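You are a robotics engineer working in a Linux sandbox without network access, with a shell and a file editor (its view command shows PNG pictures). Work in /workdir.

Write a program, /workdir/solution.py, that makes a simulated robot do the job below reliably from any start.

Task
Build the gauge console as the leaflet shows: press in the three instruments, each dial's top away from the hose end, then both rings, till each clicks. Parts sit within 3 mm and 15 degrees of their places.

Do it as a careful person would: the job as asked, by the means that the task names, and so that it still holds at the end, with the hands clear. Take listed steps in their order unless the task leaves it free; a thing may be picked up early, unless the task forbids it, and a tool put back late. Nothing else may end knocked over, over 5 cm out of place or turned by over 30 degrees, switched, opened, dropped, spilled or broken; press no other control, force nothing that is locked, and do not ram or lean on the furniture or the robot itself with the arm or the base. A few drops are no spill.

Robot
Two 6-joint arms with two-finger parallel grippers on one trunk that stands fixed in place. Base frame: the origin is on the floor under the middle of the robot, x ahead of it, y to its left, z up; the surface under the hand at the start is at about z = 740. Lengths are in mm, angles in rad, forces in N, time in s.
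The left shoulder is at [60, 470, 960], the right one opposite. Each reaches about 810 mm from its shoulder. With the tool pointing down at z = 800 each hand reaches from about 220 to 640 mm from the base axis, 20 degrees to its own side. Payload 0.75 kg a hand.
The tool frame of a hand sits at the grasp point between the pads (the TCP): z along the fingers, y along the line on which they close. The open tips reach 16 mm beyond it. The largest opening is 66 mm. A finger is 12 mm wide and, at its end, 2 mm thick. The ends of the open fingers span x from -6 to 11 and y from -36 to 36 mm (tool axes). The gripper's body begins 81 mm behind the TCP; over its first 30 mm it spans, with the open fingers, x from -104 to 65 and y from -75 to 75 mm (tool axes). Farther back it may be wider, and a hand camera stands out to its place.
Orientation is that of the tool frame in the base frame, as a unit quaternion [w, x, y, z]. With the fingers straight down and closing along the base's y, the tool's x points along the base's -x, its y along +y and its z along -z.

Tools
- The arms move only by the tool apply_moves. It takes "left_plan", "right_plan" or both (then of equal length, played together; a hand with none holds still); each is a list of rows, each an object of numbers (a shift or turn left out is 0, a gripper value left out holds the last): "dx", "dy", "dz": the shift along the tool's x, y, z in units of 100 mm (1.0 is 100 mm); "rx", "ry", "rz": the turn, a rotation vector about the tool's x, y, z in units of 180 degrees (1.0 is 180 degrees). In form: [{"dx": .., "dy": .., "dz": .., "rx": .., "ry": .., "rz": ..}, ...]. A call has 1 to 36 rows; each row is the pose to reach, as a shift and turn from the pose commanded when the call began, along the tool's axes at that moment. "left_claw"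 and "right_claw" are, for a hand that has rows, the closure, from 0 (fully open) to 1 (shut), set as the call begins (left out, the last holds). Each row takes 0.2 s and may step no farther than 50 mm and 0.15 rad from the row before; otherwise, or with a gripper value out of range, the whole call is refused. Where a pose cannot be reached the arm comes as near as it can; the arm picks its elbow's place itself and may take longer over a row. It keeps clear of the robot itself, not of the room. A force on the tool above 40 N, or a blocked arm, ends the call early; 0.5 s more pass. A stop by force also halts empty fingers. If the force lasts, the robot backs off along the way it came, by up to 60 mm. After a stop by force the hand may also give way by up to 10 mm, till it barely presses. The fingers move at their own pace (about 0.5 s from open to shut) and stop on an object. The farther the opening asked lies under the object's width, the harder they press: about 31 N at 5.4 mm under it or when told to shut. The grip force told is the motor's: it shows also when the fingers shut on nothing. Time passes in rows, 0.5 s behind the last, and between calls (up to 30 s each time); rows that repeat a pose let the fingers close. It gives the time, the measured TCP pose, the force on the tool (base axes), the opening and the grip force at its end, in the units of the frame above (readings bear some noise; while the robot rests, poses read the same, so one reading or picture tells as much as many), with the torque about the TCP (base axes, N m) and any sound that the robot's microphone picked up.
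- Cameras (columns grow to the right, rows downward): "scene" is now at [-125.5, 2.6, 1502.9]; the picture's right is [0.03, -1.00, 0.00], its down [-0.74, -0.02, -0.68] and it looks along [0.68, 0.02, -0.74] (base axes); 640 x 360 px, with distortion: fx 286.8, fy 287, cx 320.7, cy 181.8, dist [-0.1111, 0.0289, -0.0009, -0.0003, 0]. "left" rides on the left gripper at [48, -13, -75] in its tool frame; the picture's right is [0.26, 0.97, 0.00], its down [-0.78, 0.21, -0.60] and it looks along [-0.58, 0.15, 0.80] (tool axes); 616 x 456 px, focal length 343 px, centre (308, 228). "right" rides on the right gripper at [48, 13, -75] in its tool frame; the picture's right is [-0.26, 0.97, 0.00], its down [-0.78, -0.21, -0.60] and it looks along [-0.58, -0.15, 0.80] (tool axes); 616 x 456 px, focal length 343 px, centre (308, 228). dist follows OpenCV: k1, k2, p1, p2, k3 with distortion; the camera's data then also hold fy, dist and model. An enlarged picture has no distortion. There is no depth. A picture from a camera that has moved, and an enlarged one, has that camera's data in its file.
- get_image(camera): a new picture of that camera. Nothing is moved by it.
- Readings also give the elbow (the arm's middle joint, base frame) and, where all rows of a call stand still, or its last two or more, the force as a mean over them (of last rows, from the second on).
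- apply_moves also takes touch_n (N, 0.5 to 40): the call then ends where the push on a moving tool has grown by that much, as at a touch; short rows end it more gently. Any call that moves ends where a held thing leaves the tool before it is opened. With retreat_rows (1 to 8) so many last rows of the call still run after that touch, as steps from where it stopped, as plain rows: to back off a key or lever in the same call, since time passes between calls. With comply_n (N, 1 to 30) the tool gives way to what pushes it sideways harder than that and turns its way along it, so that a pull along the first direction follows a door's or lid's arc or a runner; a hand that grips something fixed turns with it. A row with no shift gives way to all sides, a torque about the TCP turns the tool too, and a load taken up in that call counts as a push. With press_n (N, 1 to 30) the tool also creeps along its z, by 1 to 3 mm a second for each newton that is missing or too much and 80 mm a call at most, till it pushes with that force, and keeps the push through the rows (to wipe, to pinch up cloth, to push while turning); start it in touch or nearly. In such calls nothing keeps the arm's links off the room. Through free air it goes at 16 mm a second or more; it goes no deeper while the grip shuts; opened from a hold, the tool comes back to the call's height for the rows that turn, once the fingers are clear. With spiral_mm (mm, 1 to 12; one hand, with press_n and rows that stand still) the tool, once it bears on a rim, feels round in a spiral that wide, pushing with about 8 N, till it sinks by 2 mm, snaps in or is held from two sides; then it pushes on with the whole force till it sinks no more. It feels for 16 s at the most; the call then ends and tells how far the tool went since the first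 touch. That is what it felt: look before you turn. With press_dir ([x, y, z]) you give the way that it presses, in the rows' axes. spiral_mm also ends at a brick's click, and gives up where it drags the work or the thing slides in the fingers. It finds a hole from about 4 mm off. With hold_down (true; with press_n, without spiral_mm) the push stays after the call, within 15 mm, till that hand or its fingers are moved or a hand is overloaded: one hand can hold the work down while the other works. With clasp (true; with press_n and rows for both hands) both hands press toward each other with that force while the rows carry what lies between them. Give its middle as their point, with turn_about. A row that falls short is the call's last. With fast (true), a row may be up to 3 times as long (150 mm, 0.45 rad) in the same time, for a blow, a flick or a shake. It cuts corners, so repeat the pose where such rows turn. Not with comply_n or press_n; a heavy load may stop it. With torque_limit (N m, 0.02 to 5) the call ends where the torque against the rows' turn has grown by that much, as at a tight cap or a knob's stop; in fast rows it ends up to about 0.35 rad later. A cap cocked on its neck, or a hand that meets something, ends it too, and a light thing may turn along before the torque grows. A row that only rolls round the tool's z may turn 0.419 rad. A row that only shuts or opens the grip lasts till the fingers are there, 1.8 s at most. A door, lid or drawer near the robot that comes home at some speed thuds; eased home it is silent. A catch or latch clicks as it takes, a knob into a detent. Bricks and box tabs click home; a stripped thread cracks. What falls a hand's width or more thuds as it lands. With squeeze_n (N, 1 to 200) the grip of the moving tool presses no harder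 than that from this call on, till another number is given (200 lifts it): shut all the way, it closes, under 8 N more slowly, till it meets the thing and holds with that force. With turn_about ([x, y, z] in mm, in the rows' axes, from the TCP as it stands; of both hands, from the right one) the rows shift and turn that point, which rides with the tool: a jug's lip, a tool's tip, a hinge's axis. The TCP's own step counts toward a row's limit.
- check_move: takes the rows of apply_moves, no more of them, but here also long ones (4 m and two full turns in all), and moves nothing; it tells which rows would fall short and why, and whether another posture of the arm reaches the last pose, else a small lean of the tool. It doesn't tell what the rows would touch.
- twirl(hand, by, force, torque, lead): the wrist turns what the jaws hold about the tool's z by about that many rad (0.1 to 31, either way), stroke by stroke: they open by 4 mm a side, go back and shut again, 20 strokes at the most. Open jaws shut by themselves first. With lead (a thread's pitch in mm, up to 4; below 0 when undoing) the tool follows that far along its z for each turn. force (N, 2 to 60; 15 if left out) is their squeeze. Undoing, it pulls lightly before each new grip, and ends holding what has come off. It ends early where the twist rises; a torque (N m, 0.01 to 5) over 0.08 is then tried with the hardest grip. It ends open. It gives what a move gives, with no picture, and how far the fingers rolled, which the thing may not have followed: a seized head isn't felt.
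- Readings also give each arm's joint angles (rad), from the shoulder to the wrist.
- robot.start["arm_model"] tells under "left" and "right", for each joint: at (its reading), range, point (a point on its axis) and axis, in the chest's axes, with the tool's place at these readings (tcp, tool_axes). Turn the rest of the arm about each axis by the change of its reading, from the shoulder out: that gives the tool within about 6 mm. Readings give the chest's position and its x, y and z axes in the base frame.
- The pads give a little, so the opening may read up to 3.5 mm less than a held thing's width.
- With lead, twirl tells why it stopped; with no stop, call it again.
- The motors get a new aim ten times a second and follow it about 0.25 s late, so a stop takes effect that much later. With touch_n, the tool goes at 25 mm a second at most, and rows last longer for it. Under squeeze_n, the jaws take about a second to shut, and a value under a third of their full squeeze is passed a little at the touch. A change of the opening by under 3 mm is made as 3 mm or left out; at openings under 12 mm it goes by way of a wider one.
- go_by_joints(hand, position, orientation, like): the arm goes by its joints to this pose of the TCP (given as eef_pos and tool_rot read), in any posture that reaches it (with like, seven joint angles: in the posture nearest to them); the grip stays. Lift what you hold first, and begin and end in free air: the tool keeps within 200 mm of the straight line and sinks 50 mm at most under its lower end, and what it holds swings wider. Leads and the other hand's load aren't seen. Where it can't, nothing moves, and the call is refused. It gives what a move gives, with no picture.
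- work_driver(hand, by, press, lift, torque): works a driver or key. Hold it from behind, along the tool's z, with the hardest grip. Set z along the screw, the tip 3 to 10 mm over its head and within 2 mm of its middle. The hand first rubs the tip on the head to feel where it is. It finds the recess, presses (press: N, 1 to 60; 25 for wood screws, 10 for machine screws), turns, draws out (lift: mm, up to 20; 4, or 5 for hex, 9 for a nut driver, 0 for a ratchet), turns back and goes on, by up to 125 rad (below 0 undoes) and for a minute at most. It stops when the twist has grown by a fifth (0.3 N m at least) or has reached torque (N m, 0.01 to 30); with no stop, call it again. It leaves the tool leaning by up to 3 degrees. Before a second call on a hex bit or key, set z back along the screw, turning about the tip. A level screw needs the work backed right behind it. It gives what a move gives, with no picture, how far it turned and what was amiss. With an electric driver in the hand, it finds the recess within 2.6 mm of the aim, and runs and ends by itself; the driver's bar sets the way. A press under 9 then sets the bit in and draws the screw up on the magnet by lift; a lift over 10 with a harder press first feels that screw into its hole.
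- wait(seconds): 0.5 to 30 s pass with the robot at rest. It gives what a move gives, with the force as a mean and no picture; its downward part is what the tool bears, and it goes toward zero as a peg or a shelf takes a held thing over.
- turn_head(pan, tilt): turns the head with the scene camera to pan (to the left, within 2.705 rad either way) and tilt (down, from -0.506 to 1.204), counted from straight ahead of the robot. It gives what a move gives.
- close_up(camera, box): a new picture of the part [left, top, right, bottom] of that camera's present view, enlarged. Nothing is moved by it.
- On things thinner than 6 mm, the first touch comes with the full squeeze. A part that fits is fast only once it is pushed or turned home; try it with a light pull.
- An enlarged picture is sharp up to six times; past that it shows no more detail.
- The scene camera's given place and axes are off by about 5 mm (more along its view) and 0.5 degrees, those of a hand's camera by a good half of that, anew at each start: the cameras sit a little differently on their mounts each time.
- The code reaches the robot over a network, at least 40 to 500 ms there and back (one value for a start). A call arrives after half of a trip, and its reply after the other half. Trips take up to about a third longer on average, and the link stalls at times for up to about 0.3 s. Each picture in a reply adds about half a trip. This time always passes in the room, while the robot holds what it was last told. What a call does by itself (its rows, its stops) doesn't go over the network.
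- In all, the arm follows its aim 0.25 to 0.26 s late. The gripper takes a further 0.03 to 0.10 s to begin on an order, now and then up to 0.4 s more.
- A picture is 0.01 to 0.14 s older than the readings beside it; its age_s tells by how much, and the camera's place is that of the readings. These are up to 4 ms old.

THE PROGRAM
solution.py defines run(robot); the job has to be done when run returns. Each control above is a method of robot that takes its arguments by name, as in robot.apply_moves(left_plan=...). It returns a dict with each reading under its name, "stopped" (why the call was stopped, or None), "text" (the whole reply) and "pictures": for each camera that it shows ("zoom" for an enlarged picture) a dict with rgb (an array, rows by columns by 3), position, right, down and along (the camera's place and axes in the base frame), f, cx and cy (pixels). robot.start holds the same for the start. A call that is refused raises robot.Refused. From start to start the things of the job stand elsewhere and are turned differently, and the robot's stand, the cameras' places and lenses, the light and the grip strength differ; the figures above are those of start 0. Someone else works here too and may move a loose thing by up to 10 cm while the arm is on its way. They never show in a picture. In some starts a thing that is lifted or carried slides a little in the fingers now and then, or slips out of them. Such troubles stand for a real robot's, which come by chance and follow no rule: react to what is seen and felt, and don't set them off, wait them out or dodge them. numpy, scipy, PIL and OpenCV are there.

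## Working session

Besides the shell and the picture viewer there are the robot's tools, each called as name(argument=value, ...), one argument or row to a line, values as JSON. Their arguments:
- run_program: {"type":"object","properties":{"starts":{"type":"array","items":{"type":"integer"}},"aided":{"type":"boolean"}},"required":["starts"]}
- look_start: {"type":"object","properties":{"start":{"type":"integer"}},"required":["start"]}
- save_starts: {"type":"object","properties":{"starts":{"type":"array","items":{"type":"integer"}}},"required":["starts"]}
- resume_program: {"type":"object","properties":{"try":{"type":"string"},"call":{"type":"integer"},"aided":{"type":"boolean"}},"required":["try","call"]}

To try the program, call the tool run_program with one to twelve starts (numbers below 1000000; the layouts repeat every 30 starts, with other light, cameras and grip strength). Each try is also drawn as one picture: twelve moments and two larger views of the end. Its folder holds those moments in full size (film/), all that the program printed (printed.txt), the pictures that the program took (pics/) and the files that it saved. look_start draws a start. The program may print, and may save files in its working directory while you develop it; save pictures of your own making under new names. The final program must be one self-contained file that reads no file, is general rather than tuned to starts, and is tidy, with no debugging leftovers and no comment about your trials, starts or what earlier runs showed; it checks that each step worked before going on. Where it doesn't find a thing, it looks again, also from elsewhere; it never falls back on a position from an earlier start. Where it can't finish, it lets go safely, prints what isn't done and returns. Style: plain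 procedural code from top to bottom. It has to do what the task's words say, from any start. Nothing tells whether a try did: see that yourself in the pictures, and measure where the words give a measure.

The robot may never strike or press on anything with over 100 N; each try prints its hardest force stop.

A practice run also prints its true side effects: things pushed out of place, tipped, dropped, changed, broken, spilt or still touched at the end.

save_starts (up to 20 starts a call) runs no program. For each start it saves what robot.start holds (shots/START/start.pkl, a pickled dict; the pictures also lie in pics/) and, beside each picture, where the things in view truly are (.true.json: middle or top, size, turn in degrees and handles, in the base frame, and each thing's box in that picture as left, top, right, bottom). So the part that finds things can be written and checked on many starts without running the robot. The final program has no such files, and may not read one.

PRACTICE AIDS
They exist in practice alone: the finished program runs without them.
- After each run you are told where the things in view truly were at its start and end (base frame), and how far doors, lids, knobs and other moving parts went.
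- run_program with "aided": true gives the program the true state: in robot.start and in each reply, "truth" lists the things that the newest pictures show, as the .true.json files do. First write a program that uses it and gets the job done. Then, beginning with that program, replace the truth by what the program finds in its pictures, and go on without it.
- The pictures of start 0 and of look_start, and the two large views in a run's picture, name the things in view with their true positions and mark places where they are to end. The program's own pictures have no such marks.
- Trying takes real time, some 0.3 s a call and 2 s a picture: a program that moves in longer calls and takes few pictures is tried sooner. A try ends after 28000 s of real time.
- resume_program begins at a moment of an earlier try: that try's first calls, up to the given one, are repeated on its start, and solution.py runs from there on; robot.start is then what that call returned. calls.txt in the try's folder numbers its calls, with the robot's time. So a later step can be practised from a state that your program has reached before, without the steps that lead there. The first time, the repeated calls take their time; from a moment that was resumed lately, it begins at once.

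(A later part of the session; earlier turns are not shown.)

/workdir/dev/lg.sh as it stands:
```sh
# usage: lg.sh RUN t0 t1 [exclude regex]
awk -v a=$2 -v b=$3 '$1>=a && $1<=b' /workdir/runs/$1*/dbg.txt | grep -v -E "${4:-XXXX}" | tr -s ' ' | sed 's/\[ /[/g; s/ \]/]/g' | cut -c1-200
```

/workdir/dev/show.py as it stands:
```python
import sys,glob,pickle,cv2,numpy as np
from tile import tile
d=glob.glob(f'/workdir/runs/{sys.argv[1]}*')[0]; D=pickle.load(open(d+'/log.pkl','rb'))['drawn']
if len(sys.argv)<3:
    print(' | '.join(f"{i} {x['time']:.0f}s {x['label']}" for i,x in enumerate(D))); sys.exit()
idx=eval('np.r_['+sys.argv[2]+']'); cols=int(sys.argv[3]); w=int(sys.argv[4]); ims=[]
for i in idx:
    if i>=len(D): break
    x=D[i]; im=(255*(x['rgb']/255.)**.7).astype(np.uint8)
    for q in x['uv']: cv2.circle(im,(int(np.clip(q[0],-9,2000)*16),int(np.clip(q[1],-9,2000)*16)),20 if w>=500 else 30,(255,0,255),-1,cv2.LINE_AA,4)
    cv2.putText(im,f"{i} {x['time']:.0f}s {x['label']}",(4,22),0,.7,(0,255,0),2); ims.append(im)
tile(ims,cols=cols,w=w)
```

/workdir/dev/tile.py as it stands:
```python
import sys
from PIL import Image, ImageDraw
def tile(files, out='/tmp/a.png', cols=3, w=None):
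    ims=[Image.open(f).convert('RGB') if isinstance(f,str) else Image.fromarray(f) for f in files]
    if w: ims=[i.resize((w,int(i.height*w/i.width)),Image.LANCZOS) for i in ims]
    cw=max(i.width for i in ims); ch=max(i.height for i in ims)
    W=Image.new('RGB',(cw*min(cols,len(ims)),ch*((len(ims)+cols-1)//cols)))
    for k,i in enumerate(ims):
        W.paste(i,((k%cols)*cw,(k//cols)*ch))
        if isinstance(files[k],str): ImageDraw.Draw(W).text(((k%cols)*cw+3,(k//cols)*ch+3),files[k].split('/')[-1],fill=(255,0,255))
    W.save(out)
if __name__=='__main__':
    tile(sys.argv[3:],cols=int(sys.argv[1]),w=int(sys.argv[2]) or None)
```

run_program(
  starts=[30,32,34,35,36,37],
  aided=true,
)

```text
start 30: the program ran to its end; ended at 781 s after 197 calls; force stops 0; side effects: none; picture: runs/025_start30/film.png
truly, at the start (base frame, mm): pressure gauge capsule middle [530.0, 145.0, 765.0], turned -40.0 degrees; depth gauge capsule middle [510.0, -100.0, 763.0], turned -155.0 degrees; compass capsule middle [565.0, -175.0, 765.0], turned -60.0 degrees; gauge guard ring middle [590.0, 225.0, 756.0], turned 90.0 degrees; compass bezel middle [610.0, -95.0, 756.0], turned 90.0 degrees; console boot middle [560.0, 20.0, 760.0], turned -90.0 degrees; console job board middle [565.0, 20.0, 750.0], turned -90.0 degrees
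truly, at the end (base frame, mm): pressure gauge capsule middle [529.0, 75.0, 774.0], turned -66.0 degrees; depth gauge capsule middle [510.0, -100.0, 763.0], turned -155.0 degrees; compass capsule middle [565.0, -175.0, 765.0], turned -60.0 degrees; gauge guard ring middle [590.0, 225.0, 756.0], turned 90.0 degrees; compass bezel middle [610.0, -95.0, 756.0], turned 90.0 degrees; blue hose middle [502.0, -405.0, 744.0]; red hose middle [502.0, -523.0, 744.0]; blue hose plug middle [608.0, -373.0, 747.0], turned -90.0 degrees; blue hose plug middle [608.0, -437.0, 747.0], turned -90.0 degrees; red hose plug middle [608.0, -555.0, 747.0], turned -90.0 degrees; green hose middle [503.0, -641.0, 744.0]; green hose plug middle [608.0, -609.0, 747.0], turned -90.0 degrees; console boot middle [560.0, 20.0, 760.0], turned -90.0 degrees; console job board middle [565.0, 20.0, 750.0], turned -90.0 degrees
DROP pressure gauge 50 T[529  75 774] -66 24
Not done: pressure gauge, depth gauge, compass, guard ring, compass bezel

start 32: the program ran to its end; ended at 838 s after 461 calls; force stops 0; side effects: none; picture: runs/025_start32/film.png
truly, at the start (base frame, mm): pressure gauge capsule middle [530.0, 145.0, 765.0], turned -40.0 degrees; depth gauge capsule middle [510.0, -100.0, 763.0], turned -155.0 degrees; compass capsule middle [565.0, -175.0, 765.0], turned -60.0 degrees; gauge guard ring middle [590.0, 225.0, 756.0], turned 90.0 degrees; compass bezel middle [610.0, -95.0, 756.0], turned 90.0 degrees; console boot middle [560.0, 20.0, 760.0], turned -90.0 degrees; console job board middle [565.0, 20.0, 750.0], turned -90.0 degrees; blue hose middle [502.0, -405.0, 744.0]
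truly, at the end (base frame, mm): pressure gauge capsule middle [523.0, 21.0, 772.0], turned -89.0 degrees; depth gauge capsule middle [581.0, 22.0, 769.0], turned -89.0 degrees; compass capsule middle [633.0, 22.0, 772.0], turned -91.0 degrees; gauge guard ring middle [523.0, 21.0, 785.0], turned 72.0 degrees; compass bezel middle [633.0, 22.0, 784.0], turned 40.0 degrees; blue hose middle [502.0, -405.0, 744.0]; red hose middle [502.0, -523.0, 744.0]; blue hose plug middle [607.0, -373.0, 747.0], turned -90.0 degrees; blue hose plug middle [607.0, -437.0, 747.0], turned -90.0 degrees; red hose plug middle [607.0, -555.0, 747.0], turned -90.0 degrees; green hose middle [502.0, -641.0, 744.0]; green hose plug middle [607.0, -609.0, 747.0], turned -90.0 degrees; console boot middle [559.0, 21.0, 760.0], turned -89.0 degrees; console job board middle [565.0, 20.0, 750.0], turned -90.0 degrees; green hose plug middle [607.0, -673.0, 747.0], turned -90.0 degrees
DROP pressure gauge 32 T[532  63 778] -70 40
DROP depth gauge 2 T[585  14 780] -89 28
DROP compass 19 T[627   4 783] -93 0
DROP compass bezel 17 T[617 -54 756] 25 180
The console is built.

start 34: the program ran to its end; ended at 1302 s after 412 calls; force stops 0; side effects: none; picture: runs/025_start34/film.png
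truly, at the start (base frame, mm): pressure gauge capsule middle [530.0, 145.0, 765.0], turned -40.0 degrees; depth gauge capsule middle [510.0, -100.0, 763.0], turned -155.0 degrees; compass capsule middle [565.0, -175.0, 765.0], turned -60.0 degrees; gauge guard ring middle [590.0, 225.0, 756.0], turned 90.0 degrees; compass bezel middle [610.0, -95.0, 756.0], turned 90.0 degrees; console boot middle [560.0, 20.0, 760.0], turned -90.0 degrees; yellow hose middle [502.0, -759.0, 744.0]; console job board middle [565.0, 20.0, 750.0], turned -90.0 degrees; green hose middle [503.0, -641.0, 744.0]; black hose middle [503.0, -877.0, 744.0]; red hose middle [502.0, -523.0, 744.0]; yellow hose plug middle [608.0, -727.0, 747.0], turned -90.0 degrees; green hose plug middle [608.0, -673.0, 747.0], turned -90.0 degrees; yellow hose plug middle [608.0, -791.0, 747.0], turned -90.0 degrees; green hose plug middle [608.0, -609.0, 747.0], turned -90.0 degrees; black hose plug middle [608.0, -845.0, 747.0], turned -90.0 degrees
truly, at the end (base frame, mm): pressure gauge capsule middle [524.0, 21.0, 772.0], turned -91.0 degrees; depth gauge capsule middle [582.0, 19.0, 769.0], turned -91.0 degrees; compass capsule middle [620.0, -46.0, 765.0], turned 165.0 degrees; gauge guard ring middle [590.0, 225.0, 756.0], turned 90.0 degrees; compass bezel middle [610.0, -95.0, 756.0], turned 90.0 degrees; blue hose middle [502.0, -405.0, 744.0]; red hose middle [502.0, -523.0, 744.0]; blue hose plug middle [608.0, -373.0, 747.0], turned -90.0 degrees; blue hose plug middle [608.0, -437.0, 747.0], turned -90.0 degrees; red hose plug middle [608.0, -491.0, 747.0], turned -90.0 degrees; red hose plug middle [608.0, -555.0, 747.0], turned -90.0 degrees; green hose middle [503.0, -641.0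, 744.0]; green hose plug middle [608.0, -609.0, 747.0], turned -90.0 degrees; console boot middle [559.0, 20.0, 760.0], turned -91.0 degrees; console job board middle [565.0, 20.0, 750.0], turned -90.0 degrees
DROP pressure gauge 21 T[535  37 783] -81 0
DROP depth gauge 41 T[570 -41 774] -170 90
DROP compass 47 T[620 -46 765] 165 180
Not done: compass, guard ring, compass bezel

start 35: the program ran to its end; ended at 509 s after 317 calls; force stops 0; side effects: none; picture: runs/025_start35/film.png
truly, at the start (base frame, mm): pressure gauge capsule middle [530.0, 145.0, 765.0], turned -40.0 degrees; depth gauge capsule middle [510.0, -100.0, 763.0], turned -155.0 degrees; compass capsule middle [565.0, -175.0, 765.0], turned -60.0 degrees; gauge guard ring middle [590.0, 225.0, 756.0], turned 90.0 degrees; compass bezel middle [610.0, -95.0, 756.0], turned 90.0 degrees; console boot middle [560.0, 20.0, 760.0], turned -90.0 degrees; console job board middle [565.0, 20.0, 750.0], turned -90.0 degrees; blue hose middle [502.0, -405.0, 744.0]; blue hose plug middle [608.0, -373.0, 747.0], turned -90.0 degrees; blue hose plug middle [608.0, -437.0, 747.0], turned -90.0 degrees; red hose middle [502.0, -523.0, 744.0]; red hose plug middle [608.0, -491.0, 747.0], turned -90.0 degrees
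truly, at the end (base frame, mm): pressure gauge capsule middle [524.0, 21.0, 772.0], turned -90.0 degrees; depth gauge capsule middle [582.0, 21.0, 769.0], turned -90.0 degrees; compass capsule middle [634.0, 20.0, 772.0], turned -93.0 degrees; gauge guard ring middle [524.0, 21.0, 785.0], turned -109.0 degrees; compass bezel middle [634.0, 20.0, 784.0], turned -19.0 degrees; blue hose middle [502.0, -405.0, 744.0]; red hose middle [502.0, -523.0, 744.0]; blue hose plug middle [608.0, -373.0, 747.0], turned -90.0 degrees; red hose plug middle [608.0, -555.0, 747.0], turned -90.0 degrees; green hose middle [503.0, -641.0, 744.0]; green hose plug middle [608.0, -609.0, 747.0], turned -90.0 degrees; console boot middle [559.0, 21.0, 760.0], turned -91.0 degrees; console job board middle [565.0, 21.0, 750.0], turned -90.0 degrees; green hose plug middle [608.0, -673.0, 747.0], turned -90.0 degrees
DROP guard ring 23 T[545  92 756] -102 180
DROP compass bezel 41 T[605 -47 756] -20 180
The console is built.

start 36: the program ran to its end; ended at 811 s after 423 calls; force stops 0; side effects: none; picture: runs/025_start36/film.png
truly, at the start (base frame, mm): pressure gauge capsule middle [530.0, 145.0, 765.0], turned -40.0 degrees; depth gauge capsule middle [510.0, -100.0, 763.0], turned -155.0 degrees; compass capsule middle [565.0, -175.0, 765.0], turned -60.0 degrees; gauge guard ring middle [590.0, 225.0, 756.0], turned 90.0 degrees; compass bezel middle [610.0, -95.0, 756.0], turned 90.0 degrees; yellow hose middle [502.0, -759.0, 744.0]; green hose middle [502.0, -641.0, 744.0]; black hose middle [502.0, -877.0, 744.0]; red hose middle [502.0, -523.0, 744.0]; console boot middle [560.0, 20.0, 760.0], turned -90.0 degrees; yellow hose plug middle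 [607.0, -727.0, 747.0], turned -90.0 degrees; green hose plug middle [607.0, -673.0, 747.0], turned -90.0 degrees; console job board middle [565.0, 20.0, 750.0], turned -90.0 degrees; yellow hose plug middle [607.0, -791.0, 747.0], turned -90.0 degrees; green hose plug middle [607.0, -609.0, 747.0], turned -90.0 degrees; black hose plug middle [607.0, -845.0, 747.0], turned -90.0 degrees
truly, at the end (base frame, mm): pressure gauge capsule middle [524.0, 20.0, 772.0], turned -90.0 degrees; depth gauge capsule middle [582.0, 19.0, 769.0], turned -90.0 degrees; compass capsule middle [634.0, 19.0, 772.0], turned -93.0 degrees; gauge guard ring middle [524.0, 20.0, 785.0], turned 72.0 degrees; compass bezel middle [634.0, 19.0, 784.0], turned 93.0 degrees; blue hose middle [502.0, -405.0, 744.0]; red hose middle [502.0, -523.0, 744.0]; blue hose plug middle [607.0, -373.0, 747.0], turned -90.0 degrees; blue hose plug middle [607.0, -437.0, 747.0], turned -90.0 degrees; red hose plug middle [607.0, -491.0, 747.0], turned -90.0 degrees; green hose middle [502.0, -641.0, 744.0]; green hose plug middle [607.0, -609.0, 747.0], turned -90.0 degrees; console boot middle [560.0, 20.0, 760.0], turned -90.0 degrees; console job board middle [566.0, 19.0, 750.0], turned -90.0 degrees; green hose plug middle [607.0, -673.0, 747.0], turned -90.0 degrees
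DROP pressure gauge 22 T[526  40 783] -83 0
DROP depth gauge 21 T[574   7 782] -100 16
DROP compass 10 T[634  20 780] -87 37
The console is built.

start 37: the program ran to its end; ended at 568 s after 331 calls; force stops 0; side effects: none; picture: runs/025_start37/film.png
truly, at the start (base frame, mm): pressure gauge capsule middle [530.0, 145.0, 765.0], turned -40.0 degrees; depth gauge capsule middle [510.0, -100.0, 763.0], turned -155.0 degrees; compass capsule middle [565.0, -175.0, 765.0], turned -60.0 degrees; gauge guard ring middle [590.0, 225.0, 756.0], turned 90.0 degrees; compass bezel middle [610.0, -95.0, 756.0], turned 90.0 degrees; console boot middle [560.0, 20.0, 760.0], turned -90.0 degrees; console job board middle [565.0, 20.0, 750.0], turned -90.0 degrees; blue hose middle [502.0, -405.0, 744.0]
truly, at the end (base frame, mm): pressure gauge capsule middle [523.0, 21.0, 772.0], turned -90.0 degrees; depth gauge capsule middle [581.0, 22.0, 769.0], turned -90.0 degrees; compass capsule middle [633.0, 23.0, 772.0], turned -91.0 degrees; gauge guard ring middle [523.0, 21.0, 785.0], turned -3.0 degrees; compass bezel middle [633.0, 23.0, 784.0], turned 73.0 degrees; blue hose middle [502.0, -405.0, 744.0]; red hose middle [502.0, -523.0, 744.0]; blue hose plug middle [607.0, -373.0, 747.0], turned -90.0 degrees; blue hose plug middle [607.0, -437.0, 747.0], turned -90.0 degrees; red hose plug middle [607.0, -491.0, 747.0], turned -90.0 degrees; red hose plug middle [607.0, -555.0, 747.0], turned -90.0 degrees; green hose middle [502.0, -641.0, 744.0]; green hose plug middle [607.0, -609.0, 747.0], turned -90.0 degrees; console boot middle [559.0, 21.0, 760.0], turned -89.0 degrees; console job board middle [565.0, 20.0, 750.0],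 turned -90.0 degrees; green hose plug middle [607.0, -673.0, 747.0], turned -90.0 degrees
DROP depth gauge 25 T[571   1 781] -99 0
DROP guard ring 44 T[540  61 774] 71 43
The console is built.
```

```bash
cd /workdir/dev; python3 sm.py 025 | cut -c1-620; sh lg.sh 025_start30 80 200 "mv " | cut -c1-170 | head -20
```

```text
30  | Pl@57 h..g[DROP 24] Fl Fr Fl Fr | Pls@152 h? Fl Fr Fl Fr | Pls@244 h? | Prs@271 h? Fl Fr Fl Fr | Pls@368 h? Fl Fr Fl Fr Fl Fr Fl Fr Fl Fr Fl Fr | Pls@593 h? | Pls@619 h? Fl Fr Fl Fr Fl Fr Fl Fr | t=781.0 cpu 452.32
32  | Pl@60 h..g[DROP 40] Fl | Pls@100 h..g | Pl@146 h..g<  stopped in row 7 (left hand): the held thing left the tool; the comm> | Pl@177 h..g<  stopped in row 11 (left hand): the held thing left the tool; the com> | Pl@208 h..gaaaaa---i2(S 22.9 r0.10) | Dr@281 h..g[DROP 28] Fl | Dls@323 h..g | Dl@366 h..ga--i1(S 27.8 r0.04) | Crs@426 h..g | Cl@457 h...g[DROP 0] Fl | Cl@505 h..gaa---i1(S 24.1 r0.06) | Gl@568 h..gaa----i4(S 19.8 r0.23) | Brs@631 h..g | Bl@662 h...g[DROP 180] | Brs@704 h...g | Brs@740 h..g | Bl@771 h..gaa---i3(S 22.8 r0.09) | t=837.8 cpu 83.81
34  | Pl@56 h..g<  stopped in row 1 (left hand): the held thing left the tool; the comm> | Pl@77 h? | Pl@85 h..g[DROP 0] Fl | Pl@124 h..gaa---i1(S 24.3 r0.13) | Dr@180 h...g[DROP 90] Fr | Drs@221 h | Drs@238 h..g | Dr@268 h..ga---i2(S 23.3 r0.05) | Crs@329 h..g | Cl@360 h..g[DROP 180] F? F? F? F? Fl | Cls@494 h. Fr Fl Fr Fl F? F? F? F? Fl | Cls@679 h? F? F? F? F? F? F? F? F? F? F? F? F? F? F? F? Fr Fl Fr Fl F? Fl Fr Fl | Crs@1097 h? Fr Fl Fr Fl F? F? F? F? Fl | Cls@1290 h? | t=1301.9 cpu 643.62
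35  | Pl@54 h..gaa-i1(S 29.2 r0.09) | Dr@105 h...gaa---i2(S 25.4 r0.04) | Crs@170 h..g | Cl@200 h..ga----i2(S 18.8 r0.06) | Gl@262 h...g[DROP 180] | Gl@299 h..ga-----i4(S 20.3 r0.25) | Brs@356 h..g | Bl@385 h..g[DROP 180] | Brs@418 h..g | Bl@447 h..gaa----i3(S 21.0 r0.09) | t=509.4 cpu 38.20
36  | Pl@59 h..g[DROP 0] Fl Fr | Pl@106 h..g<  stopped in row 1 (left hand): the held thing left the tool; the comm> Fl | Pl@136 h..gaaa--i1(S 20.6 r0.12) | Dr@193 h..g[DROP 16] Fl Fr | Dls@251 h..g | Dl@295 h..ga---i1(S 21.3 r0.08) | Crs@354 h..g | Cl@386 h...g[DROP 37] Fl | Cls@433 h.<  None [] {'heard': 'pop'}>..<  None [] {'heard': 'pop, pop'}>..g Fl | Cls@488 h..g | Cl@531 h...ga------i3(S 14.7 r0.06) | AGAIN (S 26.0 r0.12) | AGAIN (S 22.3 r0.11) | Gl@649 h..ga------i4(S 22.5 r0.23) | Brs@713 h..g | Bl@743 h...ga---i3(S 21.7 r0.07) | t=810.5 cpu 101.06
37  | Pl@51 h..gaa----i1(S 21.9 r0.09) | Dr@107 h? | Dr@116 h..g[DROP 0] Fl | Dl@153 h..gaa----i2(S 21.6 r0.10) | Crs@208 h..g | Cl@235 h...gaa----i1(S 22.4 r0.04) | Gl@301 h..g[DROP 43] Fl Fr Fl Fr | Gls@395 h..g | Gl@438 h..ga---i4(S 20.9 r0.22) | Brs@489 h..g | Bl@515 h..ga---i3(S 17.8 r0.07) | t=568.1 cpu 95.95
 83.4 DROP pressure gauge 49.56 T[529 75 774] -66 24
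 88.7 spots [('pressure ', [532, 84], 0.59), ('depth gau', [510, -96], 0.79), ('compass', [562, -171], 0.76), ('guard rin', [583, 228], 0.95), ('compass b', [604, -90], 0
 93.5 found left [555.51 89.1 729.22] 0.47 tilt 93 [532.24 83.76 751.] T[529 75 774] -66 24
 114.1 found right [555.51 89.1 729.22] 0.47 tilt 93 [532.24 83.76 751.] T[529 75 774] -66 24
 133.6 found left [555.51 89.1 729.22] 0.47 tilt 93 [508.24 79.26 751.] T[529 75 774] -66 24
 152.4 found right [532.27 80.49 764.73] 0.55 tilt 90 [508.24 79.26 751.] T[529 75 774] -66 24
 152.4 PLAN pressure gauge left stage ease 8.0 lean 75 [521.66 70.6 764.63] [484.64 107.4 765.68] 3 -33
 172.3 hover None T[529 75 774] -66 24
 176.8 spots [('pressure ', [532, 84], 0.58), ('depth gau', [510, -96], 0.79), ('compass', [562, -170], 0.76), ('guard rin', [583, 228], 0.95), ('compass b', [604, -90], 
 181.7 found left [552.72 88.03 732.56] 0.44 tilt 94 [532.24 83.76 751.] T[529 75 774] -66 24
```

```bash
cd /workdir/dev; python3 show.py 025_start30 | tr '|' '\n' | awk '$2+0>90 && $2+0<116' | tr '\n' '|'; echo; python3 show.py 025_start34 | tr '|' '\n' | awk '$2+0>385 && $2+0<412' | tr '\n' '|'; echo;  python3 show.py 025_start36 | tr '|' '\n' | awk '$2+0>415 && $2+0<470' | tr '\n' '|'; sh lg.sh 025_start36 433 470 | cut -c1-180
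```

```text
 23 94s pressure 75 0.23 0.38 1.00 | 24 94s pressure 5 0.39 0.47 1.00 | 25 94s pressure 4 0.46 0.47 1.00 | 26 114s pressure 77 0.19 0.42 0.10 | 27 114s pressure 1 0.46 0.46 1.00 | 28 114s pressure 0 0.45 0.45 1.00 |
 91 397s survey | 92 402s compass 71 0.00 0.30 1.00 | 93 402s compass 7 0.34 0.38 1.00 | 94 402s compass 3 0.34 0.36 1.00 |
 96 428s survey | 97 433s compass 25 0.28 0.75 1.00 | 98 433s compass 0 0.72 0.72 0.67 | 99 433s compass 1 0.75 0.75 0.67 | 100 451s compass 0 0.71 0.71 0.62 | 101 454s compass 0 0.82 0.82 1.00 | 102 457s compass 1 0.81 0.81 1.00 | 103 461s compass 1 0.80 0.80 1.00 | 104 465s compass 1 0.82 0.82 1.00 | 433.2 mv l err [-0.3 -0.3 1.7 0.1 -0.2 -0.1] way [1 1 -1 -1 1 1] dq [1 -2 0 -3 1 -1] F [1.9, -2.5, 0.6]
 433.2 found left [632.61 27.92 779.71] 0.75 tilt 37 [639.84 26.43 751.] T[634 20 780] -87 37
 433.2 PLAN compass left stage ease 4.4 lean 40 [630.63 19.42 768.13] [486.84 171.93 751.] 0 0
 451.0 mv l err [0.2 -1. 0.2 -0.1 -0.2 -0.2] way [0 1 1 -1 -1 1] dq [1 1 -2 2 -4 -3] F [0.1, -0.2, 1.6]
 451.0 hover [0.26 -0.01 -0.29 -0.07 -0.3 -0.37] T[634 20 780] -87 37
 454.5 mv l err [-1.4 -1.9 2. -0.2 0.2 0.1] way [-1 1 -1 1 1 -1] dq [3 -3 -1 0 5 7] F [-5.0, 4.2, 1.1]
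 454.5 part [630.86 19.27 768.41] yaw -0 tilt 37.0 off [-10.66 4.88 16.02] T[634 20 780] -87 37
 457.2 ! apply_moves None [] {'heard': 'pop'}
 457.2 mv l err [-0.3 -1.4 4.6 -0.3 0. -0.1] way [-1 1 -1 1 1 -1] dq [1 -7 0 8 4 -4] F [-5.2, 3.2, 3.2]
 457.2 part [631.21 17.52 768.67] yaw -1 tilt 37.5 off [-0.03 1.11 4.08] T[635 19 780] -88 38
 461.3 ! apply_moves None [] {'heard': 'snap'}
 461.3 mv l err [1.8 1.4 3.2 0. -0.1 0.4] way [0 1 -1 0 1 0] dq [-2 -3 -5 -6 6 7] F [-6.3, 4.4, 1.8]
 461.3 part [631.36 18.48 768.06] yaw -1 tilt 36.9 off [2.34 1.67 1.57] T[635 19 780] -88 37
 465.4 ! apply_moves None [] {'heard': 'pop, pop'}
 465.4 mv l err [-0.2 -0.4 4.6 -0.2 0.1 0.1] way [0 1 -1 0 1 0] dq [0 -9 2 2 6 2] F [-8.5, 7.0, 4.9]
 465.4 part [631.71 18.33 768.1] yaw -1 tilt 38.1 off [-1.19 -0.46 2.25] T[635 19 780] -89 38
 469.5 mv l err [0.3 0.8 3.7 0.1 0. 0.1] way [1 1 -1 0 1 0] dq [-1 -7 1 -3 8 2] F [-6.3, 5.2, 2.5]
 469.5 part [631.38 18.46 767.86] yaw -1 tilt 36.4 off [0.43 0.89 0.65] T[635 19 780] -89 36
```

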